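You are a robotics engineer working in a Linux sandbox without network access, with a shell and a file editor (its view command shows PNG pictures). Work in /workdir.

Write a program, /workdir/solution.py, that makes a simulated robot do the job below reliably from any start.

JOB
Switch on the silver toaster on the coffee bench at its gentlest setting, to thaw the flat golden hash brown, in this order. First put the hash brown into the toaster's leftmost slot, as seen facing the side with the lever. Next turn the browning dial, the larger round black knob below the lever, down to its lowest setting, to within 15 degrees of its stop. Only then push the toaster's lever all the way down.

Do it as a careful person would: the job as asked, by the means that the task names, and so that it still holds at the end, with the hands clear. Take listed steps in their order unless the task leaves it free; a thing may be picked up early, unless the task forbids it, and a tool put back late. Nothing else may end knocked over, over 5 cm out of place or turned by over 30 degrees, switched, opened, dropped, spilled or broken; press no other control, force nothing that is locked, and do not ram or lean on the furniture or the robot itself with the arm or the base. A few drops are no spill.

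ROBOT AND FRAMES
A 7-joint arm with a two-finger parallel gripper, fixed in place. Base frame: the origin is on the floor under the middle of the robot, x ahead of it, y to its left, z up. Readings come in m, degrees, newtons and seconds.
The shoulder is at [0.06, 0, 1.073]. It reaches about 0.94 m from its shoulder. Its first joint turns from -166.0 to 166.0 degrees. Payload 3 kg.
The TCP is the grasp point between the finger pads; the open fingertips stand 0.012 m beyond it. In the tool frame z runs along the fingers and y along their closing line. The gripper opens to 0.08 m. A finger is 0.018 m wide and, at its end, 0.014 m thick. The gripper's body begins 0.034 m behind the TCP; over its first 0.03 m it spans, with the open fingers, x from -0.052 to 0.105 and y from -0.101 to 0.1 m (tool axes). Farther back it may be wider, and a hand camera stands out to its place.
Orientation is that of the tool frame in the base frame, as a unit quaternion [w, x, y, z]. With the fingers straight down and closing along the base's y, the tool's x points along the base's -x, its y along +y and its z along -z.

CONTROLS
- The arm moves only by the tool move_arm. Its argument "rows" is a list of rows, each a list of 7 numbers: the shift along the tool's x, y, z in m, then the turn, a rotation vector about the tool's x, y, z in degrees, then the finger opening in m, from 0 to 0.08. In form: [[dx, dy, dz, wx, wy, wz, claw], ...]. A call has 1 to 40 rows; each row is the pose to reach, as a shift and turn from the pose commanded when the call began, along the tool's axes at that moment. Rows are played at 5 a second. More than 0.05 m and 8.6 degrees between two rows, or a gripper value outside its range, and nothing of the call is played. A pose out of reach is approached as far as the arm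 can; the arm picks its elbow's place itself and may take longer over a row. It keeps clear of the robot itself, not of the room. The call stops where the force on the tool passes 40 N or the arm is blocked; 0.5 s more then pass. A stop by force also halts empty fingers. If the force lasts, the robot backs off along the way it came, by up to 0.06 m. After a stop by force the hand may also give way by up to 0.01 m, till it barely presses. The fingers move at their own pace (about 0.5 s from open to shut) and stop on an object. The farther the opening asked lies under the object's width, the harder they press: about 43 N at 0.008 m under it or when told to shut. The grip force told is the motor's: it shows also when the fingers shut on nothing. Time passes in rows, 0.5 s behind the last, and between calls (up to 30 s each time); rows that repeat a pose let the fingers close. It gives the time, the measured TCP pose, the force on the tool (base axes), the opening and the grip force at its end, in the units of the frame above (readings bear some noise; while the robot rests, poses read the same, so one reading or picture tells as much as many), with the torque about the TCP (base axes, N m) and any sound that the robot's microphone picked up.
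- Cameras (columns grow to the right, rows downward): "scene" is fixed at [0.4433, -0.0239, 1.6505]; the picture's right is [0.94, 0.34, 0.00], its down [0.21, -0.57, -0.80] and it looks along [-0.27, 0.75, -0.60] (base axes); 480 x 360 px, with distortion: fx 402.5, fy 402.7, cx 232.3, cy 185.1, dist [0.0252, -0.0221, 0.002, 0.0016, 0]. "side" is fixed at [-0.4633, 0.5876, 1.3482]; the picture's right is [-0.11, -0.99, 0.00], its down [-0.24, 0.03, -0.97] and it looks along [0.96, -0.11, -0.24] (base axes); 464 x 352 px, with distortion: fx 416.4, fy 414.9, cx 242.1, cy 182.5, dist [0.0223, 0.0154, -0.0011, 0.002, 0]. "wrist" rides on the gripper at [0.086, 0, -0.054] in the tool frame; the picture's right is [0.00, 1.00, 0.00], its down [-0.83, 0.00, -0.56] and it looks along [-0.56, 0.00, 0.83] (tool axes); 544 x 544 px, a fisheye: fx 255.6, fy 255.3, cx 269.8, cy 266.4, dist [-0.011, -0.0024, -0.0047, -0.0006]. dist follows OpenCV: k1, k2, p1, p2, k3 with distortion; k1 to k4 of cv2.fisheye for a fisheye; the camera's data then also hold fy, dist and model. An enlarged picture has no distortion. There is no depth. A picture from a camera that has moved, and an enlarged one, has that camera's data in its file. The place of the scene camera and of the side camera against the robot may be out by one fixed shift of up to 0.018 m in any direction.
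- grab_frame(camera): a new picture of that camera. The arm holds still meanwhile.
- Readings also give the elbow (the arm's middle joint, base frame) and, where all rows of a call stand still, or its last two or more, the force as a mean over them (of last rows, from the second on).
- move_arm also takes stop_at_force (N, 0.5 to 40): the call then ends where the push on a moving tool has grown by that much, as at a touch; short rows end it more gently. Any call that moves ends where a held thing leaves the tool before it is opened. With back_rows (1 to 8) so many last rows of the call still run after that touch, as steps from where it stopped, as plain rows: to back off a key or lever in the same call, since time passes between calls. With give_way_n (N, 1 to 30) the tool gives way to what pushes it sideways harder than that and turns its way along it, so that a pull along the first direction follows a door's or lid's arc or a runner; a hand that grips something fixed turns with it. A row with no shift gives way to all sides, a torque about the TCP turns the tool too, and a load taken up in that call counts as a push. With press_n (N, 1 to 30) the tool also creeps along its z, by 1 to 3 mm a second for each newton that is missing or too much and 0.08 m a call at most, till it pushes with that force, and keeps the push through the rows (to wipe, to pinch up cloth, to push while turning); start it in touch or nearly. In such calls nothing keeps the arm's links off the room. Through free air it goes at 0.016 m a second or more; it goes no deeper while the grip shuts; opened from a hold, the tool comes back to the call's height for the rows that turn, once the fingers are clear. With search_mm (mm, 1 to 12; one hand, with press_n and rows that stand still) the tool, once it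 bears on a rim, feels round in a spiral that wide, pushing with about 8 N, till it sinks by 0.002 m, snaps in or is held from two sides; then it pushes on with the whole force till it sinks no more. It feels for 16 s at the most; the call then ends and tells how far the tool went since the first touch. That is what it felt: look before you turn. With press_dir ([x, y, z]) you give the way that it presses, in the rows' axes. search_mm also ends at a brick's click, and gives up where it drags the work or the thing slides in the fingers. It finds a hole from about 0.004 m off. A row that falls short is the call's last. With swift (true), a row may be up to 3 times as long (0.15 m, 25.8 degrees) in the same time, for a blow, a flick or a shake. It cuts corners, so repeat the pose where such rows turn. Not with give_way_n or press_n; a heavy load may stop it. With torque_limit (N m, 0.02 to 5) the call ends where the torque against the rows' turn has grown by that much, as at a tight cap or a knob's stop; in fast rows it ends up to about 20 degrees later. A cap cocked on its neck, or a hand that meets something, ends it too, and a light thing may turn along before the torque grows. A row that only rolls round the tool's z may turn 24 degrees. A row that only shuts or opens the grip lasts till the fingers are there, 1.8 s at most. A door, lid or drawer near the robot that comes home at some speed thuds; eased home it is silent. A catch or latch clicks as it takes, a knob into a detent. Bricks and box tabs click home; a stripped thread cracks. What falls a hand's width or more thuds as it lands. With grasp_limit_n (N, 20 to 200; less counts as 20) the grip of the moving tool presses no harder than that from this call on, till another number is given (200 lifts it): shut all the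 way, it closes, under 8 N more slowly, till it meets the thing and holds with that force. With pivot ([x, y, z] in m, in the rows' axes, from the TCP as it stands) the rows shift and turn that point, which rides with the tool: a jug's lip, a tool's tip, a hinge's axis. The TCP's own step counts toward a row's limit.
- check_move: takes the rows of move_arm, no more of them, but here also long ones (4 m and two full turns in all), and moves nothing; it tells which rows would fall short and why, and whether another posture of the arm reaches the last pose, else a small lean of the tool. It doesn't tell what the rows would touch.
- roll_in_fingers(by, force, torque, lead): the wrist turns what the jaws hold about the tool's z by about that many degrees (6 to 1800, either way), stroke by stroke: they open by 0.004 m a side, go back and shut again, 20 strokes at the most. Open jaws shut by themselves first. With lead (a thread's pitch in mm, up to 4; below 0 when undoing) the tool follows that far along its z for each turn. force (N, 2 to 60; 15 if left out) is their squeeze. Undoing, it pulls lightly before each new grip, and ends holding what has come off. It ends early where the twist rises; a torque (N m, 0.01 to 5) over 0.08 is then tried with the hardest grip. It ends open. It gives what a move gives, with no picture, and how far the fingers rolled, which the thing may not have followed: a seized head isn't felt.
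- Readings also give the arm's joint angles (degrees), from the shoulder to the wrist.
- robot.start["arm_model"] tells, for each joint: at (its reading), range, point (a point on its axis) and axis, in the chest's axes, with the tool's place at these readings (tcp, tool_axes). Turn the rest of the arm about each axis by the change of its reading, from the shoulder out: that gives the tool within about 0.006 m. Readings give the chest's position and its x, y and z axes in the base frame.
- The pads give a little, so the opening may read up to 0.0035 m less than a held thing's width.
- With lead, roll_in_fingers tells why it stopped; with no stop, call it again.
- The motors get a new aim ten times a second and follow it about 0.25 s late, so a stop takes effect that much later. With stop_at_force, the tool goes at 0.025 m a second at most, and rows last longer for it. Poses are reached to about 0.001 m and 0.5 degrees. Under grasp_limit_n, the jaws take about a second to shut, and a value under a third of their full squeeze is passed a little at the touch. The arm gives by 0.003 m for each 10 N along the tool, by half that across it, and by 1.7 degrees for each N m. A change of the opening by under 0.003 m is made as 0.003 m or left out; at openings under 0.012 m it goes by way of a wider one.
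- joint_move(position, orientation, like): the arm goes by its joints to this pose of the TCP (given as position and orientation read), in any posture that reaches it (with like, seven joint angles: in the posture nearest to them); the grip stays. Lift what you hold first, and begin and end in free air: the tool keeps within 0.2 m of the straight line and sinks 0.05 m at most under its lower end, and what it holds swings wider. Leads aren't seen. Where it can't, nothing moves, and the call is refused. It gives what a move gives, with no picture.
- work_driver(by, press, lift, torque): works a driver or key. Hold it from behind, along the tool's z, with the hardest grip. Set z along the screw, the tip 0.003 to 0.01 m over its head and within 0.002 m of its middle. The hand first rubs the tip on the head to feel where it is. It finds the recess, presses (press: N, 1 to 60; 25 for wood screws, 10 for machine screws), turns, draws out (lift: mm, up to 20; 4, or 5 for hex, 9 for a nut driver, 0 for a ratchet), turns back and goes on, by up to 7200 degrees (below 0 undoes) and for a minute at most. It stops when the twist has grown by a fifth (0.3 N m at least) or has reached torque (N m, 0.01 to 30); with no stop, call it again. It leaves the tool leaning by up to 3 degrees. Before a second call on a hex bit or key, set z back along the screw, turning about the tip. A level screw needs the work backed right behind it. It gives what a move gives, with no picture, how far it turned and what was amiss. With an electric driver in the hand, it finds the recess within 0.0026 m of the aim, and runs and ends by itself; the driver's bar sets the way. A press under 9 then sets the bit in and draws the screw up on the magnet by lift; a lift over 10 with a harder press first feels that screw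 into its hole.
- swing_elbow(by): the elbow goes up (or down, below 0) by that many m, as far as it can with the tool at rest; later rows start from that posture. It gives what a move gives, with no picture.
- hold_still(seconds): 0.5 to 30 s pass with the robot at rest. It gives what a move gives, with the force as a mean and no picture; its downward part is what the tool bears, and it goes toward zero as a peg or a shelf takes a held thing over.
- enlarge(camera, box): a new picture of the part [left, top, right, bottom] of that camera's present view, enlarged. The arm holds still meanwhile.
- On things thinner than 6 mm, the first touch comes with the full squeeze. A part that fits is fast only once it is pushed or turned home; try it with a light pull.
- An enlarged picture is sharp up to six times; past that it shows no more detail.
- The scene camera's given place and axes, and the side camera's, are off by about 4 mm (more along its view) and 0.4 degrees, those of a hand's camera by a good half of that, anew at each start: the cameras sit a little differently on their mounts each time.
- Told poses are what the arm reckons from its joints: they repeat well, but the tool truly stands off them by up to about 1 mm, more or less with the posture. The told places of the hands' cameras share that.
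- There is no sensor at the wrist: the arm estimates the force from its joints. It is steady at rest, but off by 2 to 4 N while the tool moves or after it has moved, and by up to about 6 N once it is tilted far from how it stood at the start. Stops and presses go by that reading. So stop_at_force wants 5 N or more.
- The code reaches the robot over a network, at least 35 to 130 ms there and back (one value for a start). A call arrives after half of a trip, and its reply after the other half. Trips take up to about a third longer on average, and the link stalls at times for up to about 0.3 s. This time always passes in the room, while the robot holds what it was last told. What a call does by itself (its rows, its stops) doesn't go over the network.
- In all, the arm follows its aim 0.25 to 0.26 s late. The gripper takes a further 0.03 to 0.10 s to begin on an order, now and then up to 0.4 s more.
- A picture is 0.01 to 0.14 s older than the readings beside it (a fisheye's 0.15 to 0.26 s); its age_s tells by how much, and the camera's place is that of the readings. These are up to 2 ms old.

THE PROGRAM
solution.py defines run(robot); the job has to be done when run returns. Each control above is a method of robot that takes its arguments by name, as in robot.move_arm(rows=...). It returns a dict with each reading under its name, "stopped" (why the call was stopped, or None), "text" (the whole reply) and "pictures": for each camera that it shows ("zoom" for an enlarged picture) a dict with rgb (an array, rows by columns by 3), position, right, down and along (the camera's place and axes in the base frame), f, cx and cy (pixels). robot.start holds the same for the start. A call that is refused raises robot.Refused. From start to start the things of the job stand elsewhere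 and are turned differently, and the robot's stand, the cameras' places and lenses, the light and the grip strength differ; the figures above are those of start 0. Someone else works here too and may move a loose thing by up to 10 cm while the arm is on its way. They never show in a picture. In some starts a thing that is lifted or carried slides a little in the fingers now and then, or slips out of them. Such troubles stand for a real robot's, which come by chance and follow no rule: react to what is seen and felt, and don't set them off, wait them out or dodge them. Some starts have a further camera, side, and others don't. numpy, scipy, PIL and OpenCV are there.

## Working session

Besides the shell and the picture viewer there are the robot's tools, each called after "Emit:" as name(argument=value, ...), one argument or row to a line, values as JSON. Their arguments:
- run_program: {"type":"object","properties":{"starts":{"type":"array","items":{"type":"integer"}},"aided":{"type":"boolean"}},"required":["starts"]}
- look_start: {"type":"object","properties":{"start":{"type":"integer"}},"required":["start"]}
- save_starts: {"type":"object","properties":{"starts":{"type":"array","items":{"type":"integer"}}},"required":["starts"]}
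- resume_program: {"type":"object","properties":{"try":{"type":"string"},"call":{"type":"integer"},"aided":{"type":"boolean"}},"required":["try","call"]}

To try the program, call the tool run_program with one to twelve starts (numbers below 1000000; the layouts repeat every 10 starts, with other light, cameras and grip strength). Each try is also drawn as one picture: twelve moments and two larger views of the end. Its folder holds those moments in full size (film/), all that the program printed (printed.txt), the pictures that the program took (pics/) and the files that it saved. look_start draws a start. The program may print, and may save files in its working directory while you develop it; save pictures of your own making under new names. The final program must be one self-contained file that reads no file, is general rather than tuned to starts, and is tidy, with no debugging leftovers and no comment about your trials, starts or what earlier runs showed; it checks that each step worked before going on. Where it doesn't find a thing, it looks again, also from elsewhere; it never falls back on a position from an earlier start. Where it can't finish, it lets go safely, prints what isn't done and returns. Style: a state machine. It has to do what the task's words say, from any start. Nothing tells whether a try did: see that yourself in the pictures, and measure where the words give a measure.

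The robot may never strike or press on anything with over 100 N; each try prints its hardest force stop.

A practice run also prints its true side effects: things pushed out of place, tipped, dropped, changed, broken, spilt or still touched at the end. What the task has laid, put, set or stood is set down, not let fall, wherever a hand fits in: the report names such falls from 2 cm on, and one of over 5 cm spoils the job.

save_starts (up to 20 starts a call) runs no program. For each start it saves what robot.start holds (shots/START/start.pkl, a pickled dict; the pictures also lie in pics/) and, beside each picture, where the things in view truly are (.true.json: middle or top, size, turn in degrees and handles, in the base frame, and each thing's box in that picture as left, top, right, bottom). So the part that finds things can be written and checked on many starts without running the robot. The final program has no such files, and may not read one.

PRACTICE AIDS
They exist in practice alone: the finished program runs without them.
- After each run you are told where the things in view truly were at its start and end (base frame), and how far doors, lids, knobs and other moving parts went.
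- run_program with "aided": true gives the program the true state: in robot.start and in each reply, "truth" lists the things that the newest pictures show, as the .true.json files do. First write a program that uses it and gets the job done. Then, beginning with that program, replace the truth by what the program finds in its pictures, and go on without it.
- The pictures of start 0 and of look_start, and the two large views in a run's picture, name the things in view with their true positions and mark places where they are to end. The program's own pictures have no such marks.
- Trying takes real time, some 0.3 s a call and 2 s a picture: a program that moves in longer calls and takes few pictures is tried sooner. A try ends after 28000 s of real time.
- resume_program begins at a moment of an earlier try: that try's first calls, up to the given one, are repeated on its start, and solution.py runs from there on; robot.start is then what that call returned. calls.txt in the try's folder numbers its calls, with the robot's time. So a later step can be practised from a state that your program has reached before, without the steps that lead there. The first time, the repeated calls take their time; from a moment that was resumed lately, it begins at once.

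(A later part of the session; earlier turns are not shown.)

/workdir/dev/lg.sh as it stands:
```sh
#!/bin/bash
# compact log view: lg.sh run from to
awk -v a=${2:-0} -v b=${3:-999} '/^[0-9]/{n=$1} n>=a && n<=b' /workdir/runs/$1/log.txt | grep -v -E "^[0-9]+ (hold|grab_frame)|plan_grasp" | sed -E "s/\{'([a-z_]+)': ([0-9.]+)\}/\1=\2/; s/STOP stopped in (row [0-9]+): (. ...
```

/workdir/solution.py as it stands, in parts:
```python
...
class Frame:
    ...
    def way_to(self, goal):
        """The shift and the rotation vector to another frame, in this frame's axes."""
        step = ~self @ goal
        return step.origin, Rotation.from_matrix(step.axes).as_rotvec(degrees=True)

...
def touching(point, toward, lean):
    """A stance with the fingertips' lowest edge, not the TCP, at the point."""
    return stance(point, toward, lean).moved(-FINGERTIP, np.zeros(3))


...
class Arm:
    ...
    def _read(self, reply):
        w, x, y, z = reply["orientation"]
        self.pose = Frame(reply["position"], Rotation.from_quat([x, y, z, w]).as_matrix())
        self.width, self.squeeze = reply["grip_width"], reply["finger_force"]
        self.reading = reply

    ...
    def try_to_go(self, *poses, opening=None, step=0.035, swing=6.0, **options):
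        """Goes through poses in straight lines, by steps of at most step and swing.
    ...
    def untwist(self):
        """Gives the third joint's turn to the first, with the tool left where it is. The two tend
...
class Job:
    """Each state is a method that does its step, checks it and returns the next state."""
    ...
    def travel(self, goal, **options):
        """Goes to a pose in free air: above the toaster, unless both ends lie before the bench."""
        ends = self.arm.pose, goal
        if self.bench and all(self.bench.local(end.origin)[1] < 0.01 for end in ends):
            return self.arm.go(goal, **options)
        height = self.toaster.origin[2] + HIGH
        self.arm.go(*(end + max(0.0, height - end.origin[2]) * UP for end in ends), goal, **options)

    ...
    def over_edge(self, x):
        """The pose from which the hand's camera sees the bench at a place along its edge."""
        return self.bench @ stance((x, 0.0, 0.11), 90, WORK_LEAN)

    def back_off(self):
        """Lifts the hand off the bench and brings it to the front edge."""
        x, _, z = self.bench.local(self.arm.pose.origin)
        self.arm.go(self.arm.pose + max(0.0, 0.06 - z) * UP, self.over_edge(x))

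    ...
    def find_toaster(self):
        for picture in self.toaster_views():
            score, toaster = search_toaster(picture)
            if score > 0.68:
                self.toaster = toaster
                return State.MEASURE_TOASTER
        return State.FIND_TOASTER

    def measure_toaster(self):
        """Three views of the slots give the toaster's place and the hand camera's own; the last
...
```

Emit:
run_program(
  starts=[20,28,29,30,31,32,33,34,35,36,37,38],
)

```text
start 20: the program ran to its end; ended at 195 s after 138 calls; force stops 2, the hardest at 42 N; side effects: none; picture: runs/024_start20/film.png
truly, at the start (base frame, m): hash brown middle [0.193, 0.566, 0.938], turned 176.0 degrees; left toaster slot top [0.352, 0.732, 1.05], turned 90.0 degrees; toaster browning dial middle [0.475, 0.607, 0.968], turned to 100.0 degrees (shut 0.0, open 250.0); toaster lever middle [0.445, 0.715, 1.053], slid to -0.0 (shut 0.0, open 0.076); syrup pump middle [-0.035, 0.754, 1.276], slid to -0.0 (shut 0.0, open 0.02); coffee pod middle [-0.119, 0.69, 1.109], turned -180.0 degrees
truly, at the end (base frame, m): hash brown middle [0.352, 0.727, 1.017], turned 66.0 degrees; toaster browning dial middle [0.475, 0.607, 0.968], turned to 0.0 degrees (shut 0.0, open 250.0); toaster lever middle [0.445, 0.715, 0.978], slid to 0.0755 (shut 0.0, open 0.076); toaster cancel button middle [0.415, 0.61, 0.968], slid to -0.0 (shut 0.0, open 0.002); toaster middle [0.445, 0.732, 1.025], turned 0.0 degrees; painted glass bowl middle [0.19, 0.778, 0.993], turned -1.0 degrees
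truly, parts that move: toaster browning dial turns from 0 (shut) to 250 (open) degrees: 100 at the start, -0 to 100 on the way, 0 at the end; toaster lever slides from 0 (shut) to 76 (open) mm: -0 at the start, -0 to 75.5 on the way, 75.5 at the end; syrup pump slides from 0 (shut) to 20 (open) mm: -0 at the start, -0 to -0 on the way, -0 at the end; toaster cancel button slides from 0 (shut) to 2 (open) mm: -0 at the start, -0 to -0 on the way, -0 at the end; carousel tiers turns from 0 (shut) to 360 (open) degrees: -0 at the start, -0 to -0 on the way, -0 at the end
SLIDE_FOOD: stopped in row 2: the force on the tool passed its limit at 42 N (the readings are from after the stop); the commanded pose is now the measured one
SLIDE_FOOD: the move fell short
SLIDE_FOOD: the move fell short
Done: the hash brown is in the leftmost slot, the dial at its lowest, the lever down.
t 194.5 fito meto info slfo info slfo re fifo info slfo re fifo info slfo re fifo info slfo info slfo info grfo cafo info chsl chdi tudi chdi prle chle
25 slide_food: stopped in row 2: the force on the tool passed its limit at  []
38 recover: stopped in row 1: the force on the tool passed its limit at  []
117 turn_dial:  ['heard: click']
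125 turn_dial:  ['heard: click']

start 28: the program ran to its end; ended at 126 s after 83 calls; force stops 0; side effects: none; picture: runs/024_start28/film.png
truly, at the start (base frame, m): hash brown middle [0.215, 0.488, 0.938], turned -17.0 degrees; left toaster slot top [0.402, 0.632, 1.05], turned 90.0 degrees; toaster browning dial middle [0.525, 0.507, 0.968], turned to 100.0 degrees (shut 0.0, open 250.0); toaster lever middle [0.495, 0.615, 1.053], slid to -0.0 (shut 0.0, open 0.076); syrup pump middle [0.015, 0.654, 1.276], slid to -0.0 (shut 0.0, open 0.02); coffee pod middle [-0.069, 0.59, 1.109], turned -180.0 degrees; coffee pod middle [-0.145, 0.574, 1.109], turned 120.0 degrees; coffee pod middle [-0.085, 0.666, 1.109], turned 0.0 degrees; coffee pod middle [-0.161, 0.65, 1.109], turned 60.0 degrees; coffee pod middle [-0.068, 0.591, 1.043], turned -60.0 degrees; coffee pod middle [-0.116, 0.565, 1.043], turned -120.0 degrees; brewer lid middle [-0.315, 0.569, 1.205], turned to -0.0 degrees (shut 0.0, open 80.0); coffee pod middle [-0.067, 0.646, 1.043], turned 0.0 degrees; coffee pod middle [-0.163, 0.594, 1.043], turned -180.0 degrees; carousel tiers middle [-0.115, 0.62, 1.019], turned to -0.0 degrees (shut 0.0, open 360.0); syrup bottle middle [0.015, 0.67, 1.077], turned 0.0 degrees
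truly, at the end (base frame, m): hash brown middle [0.405, 0.627, 1.017], turned -113.0 degrees; toaster browning dial middle [0.525, 0.507, 0.968], turned to 0.0 degrees (shut 0.0, open 250.0); toaster lever middle [0.495, 0.615, 0.978], slid to 0.0755 (shut 0.0, open 0.076); toaster cancel button middle [0.465, 0.51, 0.968], slid to -0.0 (shut 0.0, open 0.002); toaster middle [0.495, 0.632, 1.025], turned 0.0 degrees; painted glass bowl middle [0.24, 0.67, 0.993], turned 0.0 degrees
truly, parts that move: toaster browning dial turns from 0 (shut) to 250 (open) degrees: 100 at the start, -0 to 100 on the way, 0 at the end; toaster lever slides from 0 (shut) to 76 (open) mm: -0 at the start, -0 to 75.5 on the way, 75.5 at the end; syrup pump slides from 0 (shut) to 20 (open) mm: -0 at the start, -0 to -0 on the way, -0 at the end; brewer lid turns from 0 (shut) to 80 (open) degrees: -0 at the start, -0 to -0 on the way, -0 at the end; carousel tiers turns from 0 (shut) to 360 (open) degrees: -0 at the start, -0 to -0 on the way, -0 at the end; toaster cancel button slides from 0 (shut) to 2 (open) mm: -0 at the start, -0 to -0 on the way, -0 at the end
Done: the hash brown is in the leftmost slot, the dial at its lowest, the lever down.
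t 125.8 fito meto info slfo info grfo cafo info chsl chdi tudi chdi prle chle
62 turn_dial:  ['heard: click']
70 turn_dial:  ['heard: click']

start 29: the program ran to its end; ended at 127 s after 82 calls; force stops 0; side effects: none; picture: runs/024_start29/film.png
truly, at the start (base frame, m): hash brown middle [0.179, 0.541, 0.938], turned -133.0 degrees; left toaster slot top [0.402, 0.682, 1.05], turned 90.0 degrees; toaster browning dial middle [0.525, 0.557, 0.968], turned to 100.0 degrees (shut 0.0, open 250.0); toaster lever middle [0.495, 0.665, 1.053], slid to -0.0 (shut 0.0, open 0.076); syrup pump middle [0.015, 0.704, 1.276], slid to -0.0 (shut 0.0, open 0.02)
truly, at the end (base frame, m): hash brown middle [0.402, 0.679, 1.017], turned -117.0 degrees; toaster browning dial middle [0.525, 0.556, 0.968], turned to 0.0 degrees (shut 0.0, open 250.0); toaster lever middle [0.495, 0.665, 0.978], slid to 0.0755 (shut 0.0, open 0.076); toaster cancel button middle [0.465, 0.56, 0.968], slid to -0.0 (shut 0.0, open 0.002); toaster middle [0.495, 0.682, 1.025], turned 0.0 degrees; painted glass bowl middle [0.24, 0.72, 0.993], turned 0.0 degrees
truly, parts that move: toaster browning dial turns from 0 (shut) to 250 (open) degrees: 100 at the start, -0 to 100 on the way, 0 at the end; toaster lever slides from 0 (shut) to 76 (open) mm: -0 at the start, -0 to 75.5 on the way, 75.5 at the end; syrup pump slides from 0 (shut) to 20 (open) mm: -0 at the start, -0 to -0 on the way, -0 at the end; toaster cancel button slides from 0 (shut) to 2 (open) mm: -0 at the start, -0 to -0 on the way, -0 at the end; carousel tiers turns from 0 (shut) to 360 (open) degrees: -0 at the start, -0 to -0 on the way, -0 at the end
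Done: the hash brown is in the leftmost slot, the dial at its lowest, the lever down.
t 126.6 fito meto info slfo info grfo cafo info chsl chdi tudi chdi prle chle
61 turn_dial:  ['heard: click']
69 turn_dial:  ['heard: click']

start 30: the program ran to its end; ended at 128 s after 81 calls; force stops 0; side effects: none; picture: runs/024_start30/film.png
truly, at the start (base frame, m): hash brown middle [0.193, 0.566, 0.938], turned 176.0 degrees; left toaster slot top [0.352, 0.732, 1.05], turned 90.0 degrees; toaster browning dial middle [0.475, 0.607, 0.968], turned to 100.0 degrees (shut 0.0, open 250.0); toaster lever middle [0.445, 0.715, 1.053], slid to -0.0 (shut 0.0, open 0.076)
truly, at the end (base frame, m): hash brown middle [0.352, 0.729, 1.017], turned 68.0 degrees; left toaster slot top [0.352, 0.732, 0.974], turned 90.0 degrees; toaster browning dial middle [0.476, 0.607, 0.968], turned to 0.0 degrees (shut 0.0, open 250.0); toaster lever middle [0.445, 0.715, 0.978], slid to 0.0755 (shut 0.0, open 0.076); toaster cancel button middle [0.416, 0.61, 0.968], slid to -0.0 (shut 0.0, open 0.002); toaster middle [0.445, 0.732, 1.025], turned 0.0 degrees; painted glass bowl middle [0.19, 0.77, 0.993], turned 0.0 degrees
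truly, parts that move: toaster browning dial turns from 0 (shut) to 250 (open) degrees: 100 at the start, -0 to 100 on the way, 0 at the end; toaster lever slides from 0 (shut) to 76 (open) mm: -0 at the start, -0 to 75.5 on the way, 75.5 at the end; syrup pump slides from 0 (shut) to 20 (open) mm: -0 at the start, -0 to -0 on the way, -0 at the end; toaster cancel button slides from 0 (shut) to 2 (open) mm: -0 at the start, -0 to -0 on the way, -0 at the end; carousel tiers turns from 0 (shut) to 360 (open) degrees: -0 at the start, -0 to -0 on the way, -0 at the end
Done: the hash brown is in the leftmost slot, the dial at its lowest, the lever down.
t 128.0 fito meto info slfo info grfo cafo info chsl chdi tudi chdi prle chle
60 turn_dial:  ['heard: click']
68 turn_dial:  ['heard: click']

start 31: the program ran to its end; ended at 105 s after 70 calls; force stops 0; side effects: none; picture: runs/024_start31/film.png
truly, at the start (base frame, m): hash brown middle [0.209, 0.48, 0.938], turned -92.0 degrees; toaster browning dial middle [0.425, 0.507, 0.968], turned to 100.0 degrees (shut 0.0, open 250.0); toaster lever middle [0.395, 0.615, 1.053], slid to -0.0 (shut 0.0, open 0.076); syrup pump middle [-0.085, 0.654, 1.276], slid to -0.0 (shut 0.0, open 0.02); coffee pod middle [-0.169, 0.59, 1.109], turned -180.0 degrees; syrup bottle middle [-0.085, 0.67, 1.077], turned 0.0 degrees; coffee pod middle [-0.168, 0.591, 1.043], turned -60.0 degrees; coffee pod middle [-0.185, 0.666, 1.109], turned 0.0 degrees; coffee pod middle [-0.245, 0.574, 1.109], turned 120.0 degrees; painted glass bowl middle [0.14, 0.67, 0.993], turned 0.0 degrees; brass weight middle [0.0, 0.58, 0.955], turned 0.0 degrees; coffee pod middle [-0.167, 0.646, 1.043], turned 0.0 degrees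; coffee pod middle [-0.216, 0.565, 1.043], turned -120.0 degrees
truly, at the end (base frame, m): hash brown middle [0.302, 0.629, 1.017], turned -117.0 degrees; toaster browning dial middle [0.425, 0.506, 0.968], turned to 0.0 degrees (shut 0.0, open 250.0); toaster lever middle [0.395, 0.615, 0.978], slid to 0.0755 (shut 0.0, open 0.076); toaster cancel button middle [0.365, 0.51, 0.968], slid to -0.0 (shut 0.0, open 0.002); toaster middle [0.395, 0.632, 1.025], turned 0.0 degrees; painted glass bowl middle [0.14, 0.67, 0.993], turned 0.0 degrees
truly, parts that move: toaster browning dial turns from 0 (shut) to 250 (open) degrees: 100 at the start, 0 to 100 on the way, 0 at the end; toaster lever slides from 0 (shut) to 76 (open) mm: -0 at the start, -0 to 75.5 on the way, 75.5 at the end; syrup pump slides from 0 (shut) to 20 (open) mm: -0 at the start, -0 to -0 on the way, -0 at the end; toaster cancel button slides from 0 (shut) to 2 (open) mm: -0 at the start, -0 to -0 on the way, -0 at the end
Done: the hash brown is in the leftmost slot, the dial at its lowest, the lever down.
t 105.0 fito meto info grfo cafo info chsl chdi tudi chdi prle chle
49 turn_dial:  ['heard: click']
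57 turn_dial:  ['heard: click']

start 32: the program ran to its end; ended at 112 s after 70 calls; force stops 0; side effects: none; picture: runs/024_start32/film.png
truly, at the start (base frame, m): hash brown middle [0.168, 0.529, 0.938], turned -122.0 degrees; left toaster slot top [0.352, 0.682, 1.05], turned 90.0 degrees; toaster browning dial middle [0.475, 0.557, 0.968], turned to 100.0 degrees (shut 0.0, open 250.0); toaster lever middle [0.445, 0.665, 1.053], slid to -0.0 (shut 0.0, open 0.076); syrup pump middle [-0.035, 0.704, 1.276], slid to -0.0 (shut 0.0, open 0.02); coffee pod middle [-0.119, 0.64, 1.109], turned -180.0 degrees; coffee pod middle [-0.195, 0.624, 1.109], turned 120.0 degrees; coffee pod middle [-0.135, 0.716, 1.109], turned 0.0 degrees; coffee pod middle [-0.118, 0.641, 1.043], turned -60.0 degrees; coffee pod middle [-0.166, 0.615, 1.043], turned -120.0 degrees; coffee pod middle [-0.211, 0.7, 1.109], turned 60.0 degrees; coffee pod middle [-0.117, 0.696, 1.043], turned 0.0 degrees; coffee pod middle [-0.213, 0.644, 1.043], turned -180.0 degrees; syrup bottle middle [-0.035, 0.72, 1.077], turned 0.0 degrees; carousel tiers middle [-0.165, 0.67, 1.019], turned to -0.0 degrees (shut 0.0, open 360.0); coffee pod middle [-0.164, 0.725, 1.043], turned 60.0 degrees
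truly, at the end (base frame, m): hash brown middle [0.353, 0.674, 1.017], turned -113.0 degrees; toaster browning dial middle [0.474, 0.556, 0.968], turned to 0.0 degrees (shut 0.0, open 250.0); toaster lever middle [0.445, 0.665, 0.978], slid to 0.0755 (shut 0.0, open 0.076); toaster cancel button middle [0.414, 0.56, 0.968], slid to -0.0 (shut 0.0, open 0.002); toaster middle [0.445, 0.682, 1.025], turned 0.0 degrees; painted glass bowl middle [0.19, 0.72, 0.993], turned 0.0 degrees
truly, parts that move: toaster browning dial turns from 0 (shut) to 250 (open) degrees: 100 at the start, -0 to 100 on the way, 0 at the end; toaster lever slides from 0 (shut) to 76 (open) mm: -0 at the start, -0 to 75.5 on the way, 75.5 at the end; syrup pump slides from 0 (shut) to 20 (open) mm: -0 at the start, -0 to -0 on the way, -0 at the end; carousel tiers turns from 0 (shut) to 360 (open) degrees: -0 at the start, -0 to -0 on the way, -0 at the end; toaster cancel button slides from 0 (shut) to 2 (open) mm: -0 at the start, -0 to -0 on the way, -0 at the end
Done: the hash brown is in the leftmost slot, the dial at its lowest, the lever down.
t 111.5 fito meto info grfo cafo info chsl chdi tudi chdi prle chle
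49 turn_dial:  ['heard: click']
57 turn_dial:  ['heard: click']

start 33: the program ran to its end; ended at 121 s after 81 calls; force stops 0; side effects: none; picture: runs/024_start33/film.png
truly, at the start (base frame, m): hash brown middle [0.164, 0.542, 0.938], turned -35.0 degrees; left toaster slot top [0.352, 0.682, 1.05], turned 90.0 degrees; toaster browning dial middle [0.475, 0.557, 0.968], turned to 100.0 degrees (shut 0.0, open 250.0); toaster lever middle [0.445, 0.665, 1.053], slid to -0.0 (shut 0.0, open 0.076); syrup pump middle [-0.035, 0.704, 1.276], slid to -0.0 (shut 0.0, open 0.02); coffee pod middle [-0.119, 0.64, 1.109], turned -180.0 degrees; coffee pod middle [-0.195, 0.624, 1.109], turned 120.0 degrees; coffee pod middle [-0.135, 0.716, 1.109], turned 0.0 degrees; coffee pod middle [-0.118, 0.641, 1.043], turned -60.0 degrees; coffee pod middle [-0.166, 0.615, 1.043], turned -120.0 degrees; large cup button middle [-0.32, 0.563, 1.158], slid to -0.0 (shut 0.0, open 0.003); coffee pod middle [-0.211, 0.7, 1.109], turned 60.0 degrees; coffee pod middle [-0.117, 0.696, 1.043], turned 0.0 degrees; syrup bottle middle [-0.035, 0.72, 1.077], turned 0.0 degrees; coffee pod middle [-0.213, 0.644, 1.043], turned -180.0 degrees; carousel tiers middle [-0.165, 0.67, 1.019], turned to -0.0 degrees (shut 0.0, open 360.0)
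truly, at the end (base frame, m): hash brown middle [0.352, 0.679, 1.017], turned -112.0 degrees; left toaster slot top [0.352, 0.682, 0.975], turned 90.0 degrees; toaster browning dial middle [0.476, 0.557, 0.968], turned to 0.0 degrees (shut 0.0, open 250.0); toaster lever middle [0.445, 0.665, 0.978], slid to 0.0755 (shut 0.0, open 0.076); toaster cancel button middle [0.416, 0.56, 0.968], slid to -0.0 (shut 0.0, open 0.002); toaster middle [0.445, 0.682, 1.025], turned 0.0 degrees; painted glass bowl middle [0.19, 0.72, 0.993], turned 0.0 degrees
truly, parts that move: toaster browning dial turns from 0 (shut) to 250 (open) degrees: 100 at the start, -0 to 100 on the way, 0 at the end; toaster lever slides from 0 (shut) to 76 (open) mm: -0 at the start, -0 to 75.5 on the way, 75.5 at the end; syrup pump slides from 0 (shut) to 20 (open) mm: -0 at the start, -0 to -0 on the way, -0 at the end; large cup button slides from 0 (shut) to 3 (open) mm: -0 at the start, -0 to -0 on the way, -0 at the end; carousel tiers turns from 0 (shut) to 360 (open) degrees: -0 at the start, -0 to -0 on the way, -0 at the end; toaster cancel button slides from 0 (shut) to 2 (open) mm: -0 at the start, -0 to -0 on the way, -0 at the end
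Done: the hash brown is in the leftmost slot, the dial at its lowest, the lever down.
t 121.2 fito meto info slfo info grfo cafo info chsl chdi tudi chdi prle chle
60 turn_dial:  ['heard: click']
68 turn_dial:  ['heard: click']

start 34: the program ran to its end; ended at 137 s after 94 calls; force stops 0; side effects: none; picture: runs/024_start34/film.png
truly, at the start (base frame, m): hash brown middle [0.186, 0.549, 0.938], turned -32.0 degrees; left toaster slot top [0.302, 0.682, 1.05], turned 90.0 degrees; toaster browning dial middle [0.425, 0.557, 0.968], turned to 100.0 degrees (shut 0.0, open 250.0); toaster lever middle [0.395, 0.665, 1.053], slid to -0.0 (shut 0.0, open 0.076); syrup pump middle [-0.085, 0.704, 1.276], slid to -0.0 (shut 0.0, open 0.02); coffee pod middle [-0.169, 0.64, 1.109], turned -180.0 degrees
truly, at the end (base frame, m): hash brown middle [0.303, 0.68, 1.017], turned -112.0 degrees; toaster browning dial middle [0.424, 0.556, 0.968], turned to 0.0 degrees (shut 0.0, open 250.0); toaster lever middle [0.394, 0.665, 0.978], slid to 0.0755 (shut 0.0, open 0.076); toaster cancel button middle [0.364, 0.56, 0.968], slid to -0.0 (shut 0.0, open 0.002); toaster middle [0.394, 0.682, 1.025], turned 0.0 degrees; painted glass bowl middle [0.14, 0.72, 0.993], turned 0.0 degrees
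truly, parts that move: toaster browning dial turns from 0 (shut) to 250 (open) degrees: 100 at the start, 0 to 100 on the way, 0 at the end; toaster lever slides from 0 (shut) to 76 (open) mm: -0 at the start, -0 to 75.5 on the way, 75.5 at the end; syrup pump slides from 0 (shut) to 20 (open) mm: -0 at the start, -0 to -0 on the way, -0 at the end; toaster cancel button slides from 0 (shut) to 2 (open) mm: -0 at the start, -0 to -0 on the way, -0 at the end
Done: the hash brown is in the leftmost slot, the dial at its lowest, the lever down.
t 137.3 fito meto info slfo info slfo info grfo cafo info chsl chdi tudi chdi prle chle
73 turn_dial:  ['heard: click']
81 turn_dial:  ['heard: click']

start 35: the program ran to its end; ended at 108 s after 71 calls; force stops 0; side effects: none; picture: runs/024_start35/film.png
truly, at the start (base frame, m): hash brown middle [0.167, 0.484, 0.938], turned 129.0 degrees; left toaster slot top [0.352, 0.632, 1.05], turned 90.0 degrees; toaster browning dial middle [0.475, 0.507, 0.968], turned to 100.0 degrees (shut 0.0, open 250.0); toaster lever middle [0.445, 0.615, 1.053], slid to -0.0 (shut 0.0, open 0.076)
truly, at the end (base frame, m): hash brown middle [0.352, 0.628, 1.017], turned 65.0 degrees; toaster browning dial middle [0.475, 0.507, 0.968], turned to 0.0 degrees (shut 0.0, open 250.0); toaster lever middle [0.445, 0.615, 0.978], slid to 0.0755 (shut 0.0, open 0.076); toaster cancel button middle [0.415, 0.51, 0.968], slid to -0.0 (shut 0.0, open 0.002); toaster middle [0.445, 0.632, 1.025], turned 0.0 degrees; painted glass bowl middle [0.19, 0.67, 0.993], turned 0.0 degrees
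truly, parts that move: toaster browning dial turns from 0 (shut) to 250 (open) degrees: 100 at the start, -0 to 100 on the way, 0 at the end; toaster lever slides from 0 (shut) to 76 (open) mm: -0 at the start, -0 to 75.5 on the way, 75.5 at the end; toaster cancel button slides from 0 (shut) to 2 (open) mm: -0 at the start, -0 to -0 on the way, -0 at the end; syrup pump slides from 0 (shut) to 20 (open) mm: -0 at the start, -0 to -0 on the way, -0 at the end; carousel tiers turns from 0 (shut) to 360 (open) degrees: -0 at the start, -0 to -0 on the way, -0 at the end
Done: the hash brown is in the leftmost slot, the dial at its lowest, the lever down.
t 108.4 fito meto info grfo cafo info chsl chdi tudi chdi prle chle
50 turn_dial:  ['heard: click']
58 turn_dial:  ['heard: click']

start 36: the program ran to its end; ended at 126 s after 82 calls; force stops 0; side effects: none; picture: runs/024_start36/film.png
truly, at the start (base frame, m): hash brown middle [0.115, 0.595, 0.938], turned -33.0 degrees; left toaster slot top [0.302, 0.732, 1.05], turned 90.0 degrees; toaster browning dial middle [0.425, 0.607, 0.968], turned to 100.0 degrees (shut 0.0, open 250.0); toaster lever middle [0.395, 0.715, 1.053], slid to -0.0 (shut 0.0, open 0.076); syrup pump middle [-0.085, 0.754, 1.276], slid to -0.0 (shut 0.0, open 0.02); coffee pod middle [-0.169, 0.69, 1.109], turned -180.0 degrees; coffee pod middle [-0.245, 0.674, 1.109], turned 120.0 degrees; coffee pod middle [-0.168, 0.691, 1.043], turned -60.0 degrees; coffee pod middle [-0.216, 0.665, 1.043], turned -120.0 degrees; large cup button middle [-0.37, 0.613, 1.158], slid to -0.0 (shut 0.0, open 0.003); coffee pod middle [-0.185, 0.766, 1.109], turned 0.0 degrees; coffee pod middle [-0.187, 0.672, 0.977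], turned -60.0 degrees; brass weight middle [0.0, 0.68, 0.955], turned 0.0 degrees; coffee pod middle [-0.167, 0.746, 1.043], turned 0.0 degrees; coffee pod middle [-0.263, 0.694, 1.043], turned -180.0 degrees
truly, at the end (base frame, m): hash brown middle [0.302, 0.725, 1.017], turned -112.0 degrees; toaster browning dial middle [0.424, 0.606, 0.968], turned to 0.0 degrees (shut 0.0, open 250.0); toaster lever middle [0.394, 0.715, 0.978], slid to 0.0755 (shut 0.0, open 0.076); toaster cancel button middle [0.364, 0.61, 0.968], slid to -0.0 (shut 0.0, open 0.002); toaster middle [0.395, 0.732, 1.025], turned 0.0 degrees; painted glass bowl middle [0.14, 0.77, 0.993], turned 0.0 degrees
truly, parts that move: toaster browning dial turns from 0 (shut) to 250 (open) degrees: 100 at the start, 0 to 100 on the way, 0 at the end; toaster lever slides from 0 (shut) to 76 (open) mm: -0 at the start, -0 to 75.5 on the way, 75.5 at the end; syrup pump slides from 0 (shut) to 20 (open) mm: -0 at the start, -0 to -0 on the way, -0 at the end; large cup button slides from 0 (shut) to 3 (open) mm: -0 at the start, -0 to -0 on the way, -0 at the end; toaster cancel button slides from 0 (shut) to 2 (open) mm: -0 at the start, -0 to -0 on the way, -0 at the end; carousel tiers turns from 0 (shut) to 360 (open) degrees: -0 at the start, -0 to -0 on the way, -0 at the end
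Done: the hash brown is in the leftmost slot, the dial at its lowest, the lever down.
t 126.1 fito meto info slfo info grfo cafo info chsl chdi tudi chdi prle chle
61 turn_dial:  ['heard: click']
69 turn_dial: stopped in row 9: the torque grew by the amount asked; the c ['heard: click']

start 37: the program ran to its end; ended at 128 s after 82 calls; force stops 0; side effects: none; picture: runs/024_start37/film.png
truly, at the start (base frame, m): hash brown middle [0.1, 0.528, 0.938], turned 138.0 degrees; left toaster slot top [0.302, 0.682, 1.05], turned 90.0 degrees; toaster browning dial middle [0.425, 0.557, 0.968], turned to 100.0 degrees (shut 0.0, open 250.0); toaster lever middle [0.395, 0.665, 1.053], slid to -0.0 (shut 0.0, open 0.076); syrup pump middle [-0.085, 0.704, 1.276], slid to -0.0 (shut 0.0, open 0.02)
truly, at the end (base frame, m): hash brown middle [0.304, 0.678, 1.017], turned 70.0 degrees; toaster browning dial middle [0.424, 0.556, 0.968], turned to 0.0 degrees (shut 0.0, open 250.0); toaster lever middle [0.394, 0.665, 0.978], slid to 0.0755 (shut 0.0, open 0.076); toaster cancel button middle [0.364, 0.56, 0.968], slid to -0.0 (shut 0.0, open 0.002); toaster middle [0.394, 0.682, 1.025], turned 0.0 degrees; painted glass bowl middle [0.14, 0.72, 0.993], turned 0.0 degrees
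truly, parts that move: toaster browning dial turns from 0 (shut) to 250 (open) degrees: 100 at the start, -0 to 100 on the way, 0 at the end; toaster lever slides from 0 (shut) to 76 (open) mm: -0 at the start, -0 to 75.5 on the way, 75.5 at the end; syrup pump slides from 0 (shut) to 20 (open) mm: -0 at the start, -0 to -0 on the way, -0 at the end; toaster cancel button slides from 0 (shut) to 2 (open) mm: -0 at the start, -0 to -0 on the way, -0 at the end; carousel tiers turns from 0 (shut) to 360 (open) degrees: -0 at the start, -0 to -0 on the way, -0 at the end
Done: the hash brown is in the leftmost slot, the dial at its lowest, the lever down.
t 127.7 fito meto info slfo info grfo cafo info chsl chdi tudi chdi prle chle
61 turn_dial:  ['heard: click']
69 turn_dial:  ['heard: click']

start 38: the program ran to its end; ended at 129 s after 81 calls; force stops 0; side effects: none; picture: runs/024_start38/film.png
truly, at the start (base frame, m): hash brown middle [0.215, 0.488, 0.938], turned -17.0 degrees; left toaster slot top [0.402, 0.632, 1.05], turned 90.0 degrees; toaster browning dial middle [0.525, 0.507, 0.968], turned to 100.0 degrees (shut 0.0, open 250.0); toaster lever middle [0.495, 0.615, 1.053], slid to -0.0 (shut 0.0, open 0.076); syrup pump middle [0.015, 0.654, 1.276], slid to -0.0 (shut 0.0, open 0.02)
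truly, at the end (base frame, m): hash brown middle [0.403, 0.627, 1.017], turned -110.0 degrees; toaster browning dial middle [0.525, 0.507, 0.968], turned to 0.0 degrees (shut 0.0, open 250.0); toaster lever middle [0.495, 0.615, 0.978], slid to 0.0755 (shut 0.0, open 0.076); toaster cancel button middle [0.465, 0.51, 0.968], slid to -0.0 (shut 0.0, open 0.002); toaster middle [0.495, 0.632, 1.025], turned 0.0 degrees; painted glass bowl middle [0.24, 0.67, 0.993], turned 0.0 degrees
truly, parts that move: toaster browning dial turns from 0 (shut) to 250 (open) degrees: 100 at the start, -0 to 100 on the way, 0 at the end; toaster lever slides from 0 (shut) to 76 (open) mm: -0 at the start, -0 to 75.5 on the way, 75.5 at the end; syrup pump slides from 0 (shut) to 20 (open) mm: -0 at the start, -0 to -0 on the way, -0 at the end; toaster cancel button slides from 0 (shut) to 2 (open) mm: -0 at the start, -0 to -0 on the way, -0 at the end; carousel tiers turns from 0 (shut) to 360 (open) degrees: -0 at the start, -0 to -0 on the way, -0 at the end
Done: the hash brown is in the leftmost slot, the dial at its lowest, the lever down.
t 129.2 fito meto info slfo info grfo cafo info chsl chdi tudi chdi prle chle
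60 turn_dial:  ['heard: click']
68 turn_dial:  ['heard: click']
```

```bash
cd /workdir; dev/lg.sh 024_start20 8 95 200
```

```text
9 move t 15.3 [-219.8,-129.8,279.5] n18 err 0.6 0.3 F [-0.9,-0.5,0.9] w 0.08 0.1 q [75,13,12,86,-38,88,-79]    
    fit_toaster (Frame([444.5,731.8,929.3] yaw 0.2),[0.0003,-0.001,0.0013,-0.0574,0.1784,-0.1504],[0.9912,0.9912,0.9737,0.7719])  0.2s
    find_bench (Frame([445.1,535.8,929.3] yaw 0.2),[0.1534000039100647,0.05510000139474869])  0.0s
    find_lying_food Frame([193.8,565.8,937.3] yaw 176.0)  0.1s
== inspect_food 1
12 move t 21.8 [-250.9,-195.8,110.0] n22 err 0.3 0.3 F [-1.3,0.1,-0.3] w 0.08 0.0 q [69,-5,6,136,12,29,-24]    
    find_lying_food Frame([192.9,564.5,937.3] yaw 176.3)  0.1s
    plan_slide (0.052,(Frame([-254.2,33.0,30.4] yaw -60.0),Frame([-254.2,33.0,30.4] yaw -60.0),Frame([-262.1,33.0,30.4] yaw -60.0),Frame([-258.3,53.7,30.4] yaw -115.0)))  0.1s
== slide_food 1
15 move t 24.8 [-255.7,-162.9,70.9] n5 err 1.6 0.4 F [-1.7,-0.2,-0.9] w 0.0519 0.1 q [69,5,6,128,26,35,-65]    
    find_lying_food Frame([151.3,651.1,937.3] yaw -2.2)  0.1s
18 move t 28.0 [-255.0,-195.7,110.2] n7 err 0.5 0.3 F [-1.2,0.5,-1.6] w 0.0519 0.0 q [68,-5,8,136,12,29,-23]    
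== inspect_food 2
19 move t 28.9 [-292.6,-196.7,110.1] n2 err 1.1 0.2 F [-2.8,1.9,0.7] w 0.08 0.1 q [69,-7,11,138,10,28,-18]    
    find_lying_food Frame([150.4,651.1,937.3] yaw -1.8)  0.2s
    plan_slide (0.052,(Frame([-294.8,108.8,30.4] yaw -90.0),Frame([-294.8,42.6,30.4] yaw -90.0),Frame([-294.8,42.6,30.4] yaw -90.0),Frame([-297.8,43.5,30.4] yaw -115.0)))  0.1s
== slide_food 2
22 move t 31.7 [-294.5,-86.6,69.2] n4 err 1.4 0.4 F [-1.1,1.6,0.3] w 0.0519 0.0 q [75,14,7,118,3,27,-11]    
    find_lying_food Frame([150.4,652.2,937.3] yaw 177.7)  0.1s
25 move t 34.1 [-294.1,-83.9,66.2] n2 err 28.8 4.2 F [-1.9,1.2,0.8] w 0.0519 0.1 q [75,14,7,121,2,20,-10]  STOP row 2 the force on the tool passed
== recover 1
26 move t 35.3 [-295.1,-103.7,119.4] n3 err 2.5 1.0 F [-2.9,1.1,-0.6] w 0.0519 0.1 q [73,7,8,122,4,27,-11]    
27 move t 38.7 [-199.9,-210.2,290.6] n14 err 0.6 0.1 F [-2.7,-1.1,0.9] w 0.08 0.1 q [64,-10,8,112,-6,64,28]    
== find_food 1
28 move t 40.9 [-199.8,-195.7,249.6] n8 err 0.5 0.4 F [-1.2,-0.8,-0.9] w 0.08 0.1 q [68,-10,1,120,10,51,-26]    
    find_lying_food Frame([151.1,651.5,937.3] yaw 177.8)  0.1s
== inspect_food 3
31 move t 43.6 [-294.3,-196.1,109.9] n5 err 0.7 0.3 F [-2.3,-0.1,1.3] w 0.08 0.1 q [76,-6,5,138,9,28,-17]    
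    find_lying_food Frame([150.5,651.0,937.3] yaw 177.5)  0.2s
    plan_slide (0.052,(Frame([-294.8,108.7,30.4] yaw -90.0),Frame([-294.8,42.6,30.4] yaw -90.0),Frame([-294.8,42.6,30.4] yaw -90.0),Frame([-297.9,43.5,30.4] yaw -115.0)))  0.1s
== slide_food 3
34 move t 46.5 [-295.5,-86.8,71.4] n4 err 1.3 0.3 F [-1.1,-0.8,0.3] w 0.0519 0.0 q [76,14,6,119,4,27,-12]    
    find_lying_food Frame([150.7,652.0,937.3] yaw 177.8)  0.1s
37 move t 48.8 [-295.2,-85.7,62.1] n2 err 24.7 4.1 F [-4.7,-11.6,37.8] w 0.0519 0.1 q [76,14,6,121,3,20,-11]    
== recover 2
38 move t 49.4 [-294.9,-85.4,58.5] n1 err 12.8 4.5 F [-1.0,-0.2,-2.2] w 0.0519 0.1 q [76,14,6,122,3,18,-11]  STOP row 1 the force on the tool passed
39 move t 50.5 [-295.6,-106.5,116.0] n3 err 2.4 0.5 F [-1.7,1.7,-1.9] w 0.0519 0.1 q [75,6,7,124,4,25,-12]    
40 move t 53.9 [-199.8,-209.3,290.1] n14 err 0.7 0.2 F [-1.3,-1.7,-2.2] w 0.08 0.1 q [65,-10,7,112,-6,64,28]    
== find_food 2
41 move t 56.0 [-200.3,-196.3,249.4] n8 err 0.8 0.2 F [-1.5,1.5,-0.7] w 0.08 0.1 q [73,-10,-4,120,9,51,-25]    
    find_lying_food Frame([150.8,651.4,937.3] yaw -2.3)  0.1s
== inspect_food 4
44 move t 58.9 [-293.9,-196.0,110.9] n5 err 0.9 0.2 F [-1.5,1.4,-0.9] w 0.08 0.0 q [76,-7,4,138,9,28,-17]    
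    find_lying_food Frame([150.4,651.1,937.3] yaw 177.9)  0.2s
    plan_slide (0.052,(Frame([-294.8,108.7,30.4] yaw -90.0),Frame([-294.8,42.6,30.4] yaw -90.0),Frame([-294.8,42.6,30.4] yaw -90.0),Frame([-297.9,43.5,30.4] yaw -115.0)))  0.1s
== slide_food 4
47 move t 61.6 [-294.3,-86.1,70.0] n4 err 1.3 0.2 F [-1.9,0.1,-0.7] w 0.0519 0.1 q [76,14,6,118,3,27,-11]    
    find_lying_food Frame([150.5,652.6,937.3] yaw 177.9)  0.1s
50 move t 63.8 [-295.3,-85.8,59.8] n2 err 22.4 4.1 F [-3.8,-11.5,35.0] w 0.0519 0.0 q [78,15,4,121,5,20,-12]    
== recover 3
51 move t 64.6 [-294.8,-85.8,64.0] n1 err 6.3 0.8 F [-4.9,-5.3,23.9] w 0.0519 0.1 q [78,15,4,118,4,27,-12]    
52 move t 65.8 [-293.1,-100.5,106.0] n3 err 15.2 3.2 F [-2.6,-1.1,-1.6] w 0.0519 0.0 q [77,10,4,117,4,37,-12]    
53 move t 69.1 [-199.5,-209.3,290.0] n14 err 0.8 0.5 F [-1.0,-0.2,-0.5] w 0.08 0.1 q [68,-10,4,112,-7,64,29]    
== find_food 3
54 move t 71.3 [-200.7,-196.6,249.2] n8 err 1.2 0.5 F [-1.8,-0.6,-0.9] w 0.08 0.1 q [76,-10,-6,120,8,51,-24]    
    find_lying_food Frame([151.2,651.6,937.3] yaw 177.6)  0.1s
== inspect_food 5
57 move t 74.2 [-293.7,-194.9,109.9] n5 err 1.1 0.2 F [-3.3,1.3,1.0] w 0.08 0.1 q [78,-6,2,138,8,28,-16]    
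    find_lying_food Frame([150.3,650.6,937.3] yaw 177.9)  0.1s
    plan_slide (0.052,(Frame([-294.9,108.3,30.4] yaw -90.0),Frame([-294.9,42.6,30.4] yaw -90.0),Frame([-294.9,42.6,30.4] yaw -90.0),Frame([-298.0,43.5,30.4] yaw -115.0)))  0.1s
== slide_food 5
60 move t 76.9 [-295.2,-87.3,70.7] n4 err 0.5 0.3 F [-1.1,-1.5,-1.0] w 0.0519 0.0 q [82,14,0,119,7,27,-14]    
    find_lying_food Frame([150.6,652.4,937.3] yaw 177.7)  0.1s
63 move t 79.2 [-294.3,-86.8,33.3] n2 err 4.2 0.7 F [-0.4,2.7,-0.8] w 0.0519 0.0 q [82,17,0,120,7,21,-14]    
64 move t 81.4 [-294.7,-85.7,30.9] n7 err 7.5 0.4 F [-1.6,0.7,0.3] w 0.0519 0.0 q [82,18,0,119,7,23,-14] stop_at_force=5 STOP row 7 the force on the tool change
65 move t 82.7 [-294.7,-85.8,30.5] n4 err 2.6 0.1 F [-1.9,0.2,3.9] w 0.0519 0.0 q [82,18,0,119,7,23,-14]    
66 move t 87.7 [-297.7,-150.5,30.6] n22 err 0.2 0.2 F [-0.9,0.9,5.5] w 0.0519 0.1 q [90,9,-9,132,-13,19,28] stop_at_force=18   
67 move t 89.5 [-297.6,-196.0,107.1] n6 err 2.9 0.2 F [-0.1,0.0,-2.2] w 0.0519 0.0 q [88,-6,-7,138,6,27,-15]    
== inspect_food 6
68 move t 90.8 [-296.9,-195.9,110.3] n1 err 0.4 0.2 F [-2.6,0.3,-1.6] w 0.08 0.1 q [88,-7,-7,138,6,28,-15]    
    find_lying_food Frame([150.9,585.2,937.3] yaw -22.6)  0.1s
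    plan_slide (0.050,(Frame([-295.8,54.0,30.4] yaw -65.0),Frame([-295.8,53.7,30.4] yaw -65.0),Frame([-295.8,53.7,30.4] yaw -65.0),Frame([-292.3,53.7,30.4] yaw -115.0)))  0.1s
== slide_food 6
71 move t 93.6 [-295.3,-141.8,71.0] n5 err 0.8 0.2 F [-2.1,0.0,1.0] w 0.0499 0.0 q [87,7,-7,127,25,32,-54]    
    find_lying_food Frame([151.3,586.0,937.3] yaw 157.2)  0.1s
74 move t 95.9 [-295.2,-140.9,37.0] n2 err 0.6 0.3 F [-2.4,0.9,-1.4] w 0.0499 0.0 q [87,10,-6,127,28,28,-57]    
75 move t 98.1 [-295.6,-141.1,31.1] n10 err 7.7 0.2 F [-2.7,0.4,1.3] w 0.0499 0.0 q [90,11,-10,127,30,28,-59] stop_at_force=5 STOP row 8 the force on the tool change
76 move t 99.5 [-295.3,-141.1,30.8] n4 err 2.7 0.1 F [-3.3,-2.5,8.3] w 0.0499 0.1 q [90,11,-10,127,30,28,-59]    
77 move t 103.0 [-291.7,-141.0,30.5] n15 err 0.5 0.4 F [-1.4,-0.6,5.5] w 0.0499 0.0 q [110,12,-29,131,-2,19,19] stop_at_force=18   
78 move t 104.8 [-292.2,-196.1,106.9] n6 err 3.1 0.3 F [-2.9,2.0,-2.2] w 0.0499 0.0 q [108,-7,-28,138,1,27,-11]    
== inspect_food 7
79 move t 105.6 [-290.1,-196.6,110.3] n1 err 0.6 0.1 F [-3.2,0.9,-2.9] w 0.08 0.1 q [108,-7,-28,138,1,28,-12]    
80 join t 107.3 [-289.8,-196.6,110.4]  F [-1.4,1.0,-1.0] w 0.08 0.0 q [82,-6,-2,138,8,28,-17] {'position': [0.155,0.5344,1.0396],'orientation': [-0.128,0.697,-0.694,-0.129],'like': [79.5,-7.4,0.0,138.
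    find_lying_food Frame([152.9,585.9,937.3] yaw 113.5)  0.1s
== grasp_food 1
83 move t 110.0 [-281.7,-168.9,63.9] n4 err 0.5 0.3 F [-0.7,0.8,-0.3] w 0.08 0.0 q [82,4,-4,132,25,30,-55]    
    find_lying_food Frame([153.3,586.0,937.3] yaw 113.4)  0.1s
86 move t 112.2 [-281.1,-168.4,37.8] n2 err 0.6 0.2 F [-1.2,2.2,-0.5] w 0.08 0.2 q [82,6,-3,132,28,26,-58]    
87 move t 113.4 [-281.8,-168.6,21.2] n1 err 0.5 0.4 F [-1.4,2.2,-0.9] w 0.08 0.0 q [82,8,-2,133,30,24,-60] stop_at_force=6   
88 move t 115.2 [-281.5,-168.5,15.4] n6 err 6.0 0.1 F [-3.3,-1.1,-1.3] w 0.08 0.0 q [81,9,-2,133,31,24,-61] stop_at_force=5 STOP row 6 the force on the tool change
89 move t 115.9 [-281.8,-168.4,16.2] n1 err 0.4 0.1 F [-2.9,-0.3,-1.8] w 0.08 0.0 q [81,9,-2,133,31,24,-61]    
90 move t 117.3 [-281.8,-168.4,16.3] n1 err 0.1 0.0 F [-3.0,-0.5,-1.6] w 0.06 0.0 q [81,9,-2,133,31,24,-61] grasp_limit_n=20   
91 move t 118.5 [-281.7,-168.4,16.4] n1 err 0.1 0.1 F [-2.9,-0.1,-1.8] w 0.0516 12.1 q [81,9,-2,133,31,24,-61] grasp_limit_n=20   
== carry_food 1
92 move t 119.8 [-282.0,-168.5,45.7] n4 err 0.8 0.1 F [-0.6,0.7,-0.2] w 0.0516 11.8 q [81,6,-2,132,27,27,-57]    
93 move t 126.8 [-100.3,-4.4,278.9] n32 err 1.4 0.4 F [-2.9,-1.9,2.4] w 0.0516 11.9 q [85,36,-5,64,-68,77,-84]    
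== insert_food 1
    fit_toaster (Frame([446.0,731.3,929.3] yaw 0.3),[0.0003,-0.001,0.0013,-0.0574,0.1784,-0.1504],[0.3158,0.9211,0.9211,0.9474])  0.1s
    find_held_food Frame([353.8,726.3,1177.3] yaw -53.5)  moved ([4.4357,0.7503,-3.0686],[-0.0,-0.0788,0.0664]) 0.1s
```

View /workdir/runs/024_start20/film.png

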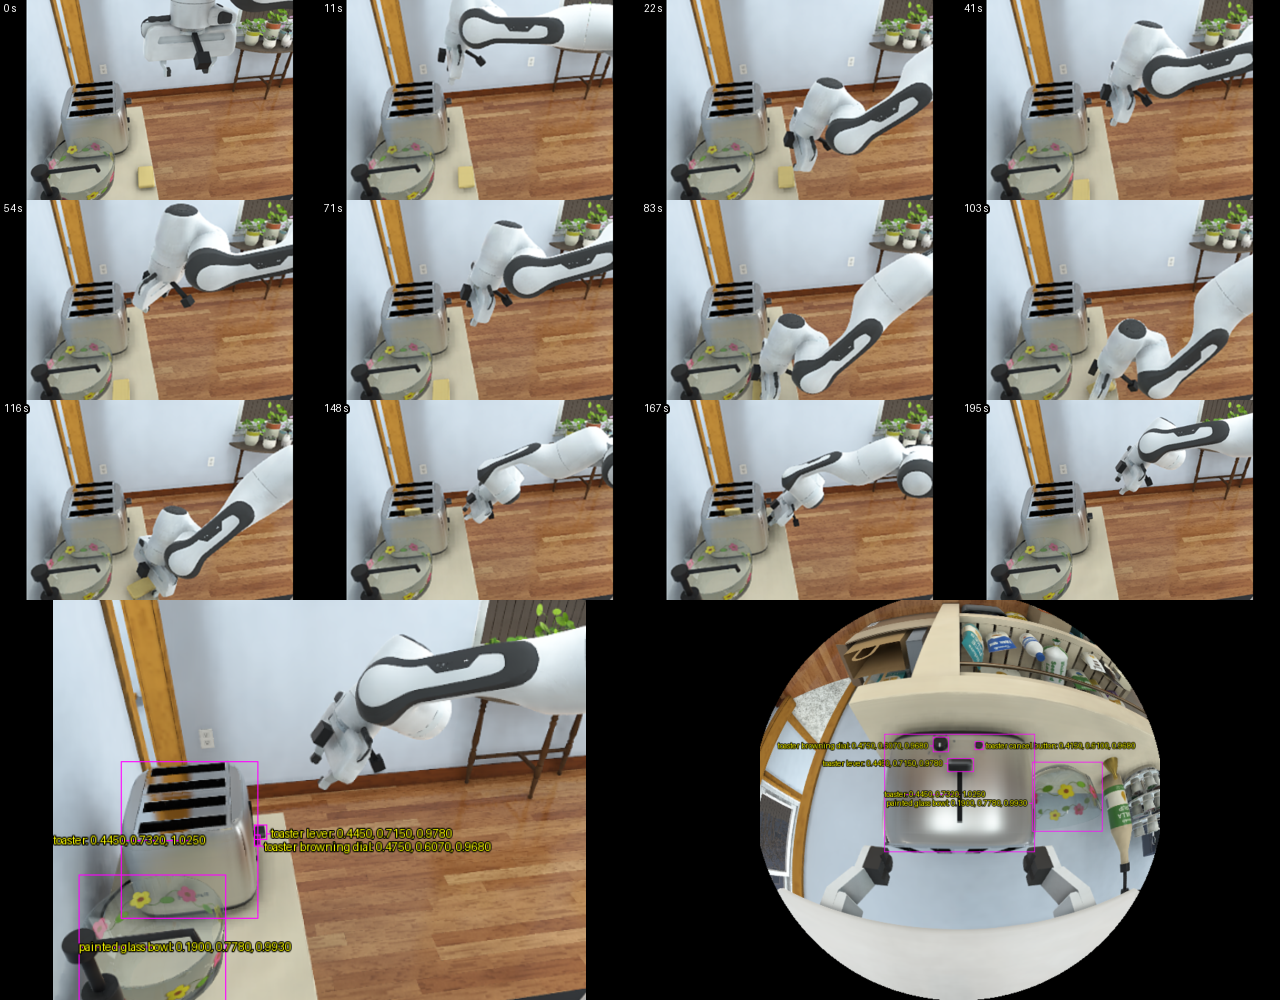

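```bash
cd /workdir; grep -h -o -E "row [0-9]+: [a-z ,']+[0-9a-z ]*; short by" runs/*/log.txt | sed -E 's/row [0-9]+: //' | sort | uniq -c; grep -l -E "limit; short|lock|straight" runs/*/log.txt; cat dev/ik.py | head -40; grep -n -i "lean" dev/src_v1/e_plan.py | head -20
```

```text
     12 the arm is stretched; short by
      5 the arm would meet the robot's body; short by
exec(open('dev/core.py').read())
st=L('shots/0/start.pkl'); AM=st['arm_model']; CH=np.array(st['chest position'])
Q0=np.array(AM['at']); LO,HI=np.array(AM['range']).T
def fk(q,pts=False):
    R=np.eye(3);t=np.zeros(3);P=[]
    for p,ax,a0,a in zip(np.array(AM['point']),AM['axis'],Q0,q):
        Q=turn(ax,a-a0)
        P.append(R@p+t+CH)
        t=R@(p-Q@p)+t;R=R@Q
    o=(R@np.array(AM['tcp'])+t+CH,R@np.array(AM['tool_axes']).T)
    return (*o,np.array(P)) if pts else o
def ik(p,R,q0):
    def r(q):
        a,b=fk(q); return np.r_[(a-p)*1000,Rotation.from_matrix(b.T@R).as_rotvec(degrees=True)*3,(q-q0)*0.001]
    s=least_squares(r,np.clip(q0,LO+3,HI-3),bounds=(LO+2,HI-2),max_nfev=60)
    return s.x,np.linalg.norm(s.fun[:6])
8:GRASP_LEAN, PRESS_LEAN = 30.0, 35.0
34:    pose = stance(point, food.yaw, GRASP_LEAN)
45:        start = stance(food.world((along, 0.0, FOOD_HALF[2] + TIP_DROP)), toward, PRESS_LEAN)
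```

```bash
cd /workdir; python3 - <<'EOF'
import re,glob,numpy as np
# all lying-food fixes per run: show jumps (mover)
for r in sorted(glob.glob('runs/0[12]*_start*')):
    try: L=open(r+'/log.txt').read().split('\n')
    except: continue
    T=None;P=[];pressed=False
    for l in L:
        m=re.search(r'fit_toaster \(Frame\(\[([^\]]*)\]',l)
        if m and T is None: T=np.array(eval(m.group(1)))
        if 'stop_at_force' in l: break
        m=re.search(r'find_lying_food Frame\(\[([^\]]*)\] yaw ([-\d.]+)',l)
        if m and T is not None: P.append((*(np.array(eval(m.group(1)))-T)[:2].round(),float(m.group(2))))
    for a,b in zip(P,P[1:]):
        if np.hypot(a[0]-b[0],a[1]-b[1])>15: print(r,[float(x) for x in a],'->',[float(x) for x in b],round(np.hypot(a[0]-b[0],a[1]-b[1])))
EOF
```

```text
runs/016_start7 [-233.0, -156.0, 137.7] -> [-255.0, -80.0, 136.1] 79
runs/018_start12 [-277.0, -155.0, 58.4] -> [-214.0, -127.0, 58.3] 69
runs/018_start15 [-278.0, -149.0, 129.2] -> [-223.0, -104.0, 130.0] 71
runs/023_start24 [-208.0, -134.0, 148.5] -> [-280.0, -136.0, 147.9] 72
runs/023_start27 [-295.0, -155.0, 137.8] -> [-229.0, -98.0, -43.0] 87
runs/024_start20 [-252.0, -167.0, 176.3] -> [-293.0, -81.0, -2.2] 95
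```

```bash
cd /workdir; cat > dev/x1.py <<'EOF'


def run(robot):
    job = Job(robot); job.find_toaster(); job.measure_toaster(); arm = job.arm
    def show(tag, ok, goal):
        sh, sp = arm.pose.way_to(goal)
        print(tag, ok, 't', arm.reading['clock'], 'err %.1f %.1f' % (np.linalg.norm(sh) * 1e3, np.linalg.norm(sp)), np.round(arm.reading['joint angles']).astype(int).tolist(), np.round(arm.reading['elbow'], 2).tolist(), arm.reading['wrist_force'], (arm.reading['stopped'] or '')[:50], [l[:90] for l in arm.reading['text'].split('\n') if 'short' in l])
    for swing in (0, -0.03):
      for x in (-0.30, -0.22):
        job.travel(job.over_edge(x), opening=0.04); arm.untwist(); show('edge', True, job.over_edge(x))
        if swing:
            try: arm._read(robot.swing_elbow(by=swing)); show('swung', True, job.over_edge(x))
            except robot.Refused as e: print('refused', e)
        for tag, y, z, lean, step in (('hover', .075, .05, 35, .035), ('down', .10, .022, 35, .02), ('pull', .07, .022, 28, .005), ('pull2', .05, .022, 21, .005)):
            goal = job.bench @ touching((x, y, z), 90, lean)
            show('%s %.2f' % (tag, x), arm.try_to_go(goal, step=step), goal)
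        job.back_off()
EOF
cat src/[a-y]_*.py dev/x1.py > solution.py
```

```text
(no output)
```

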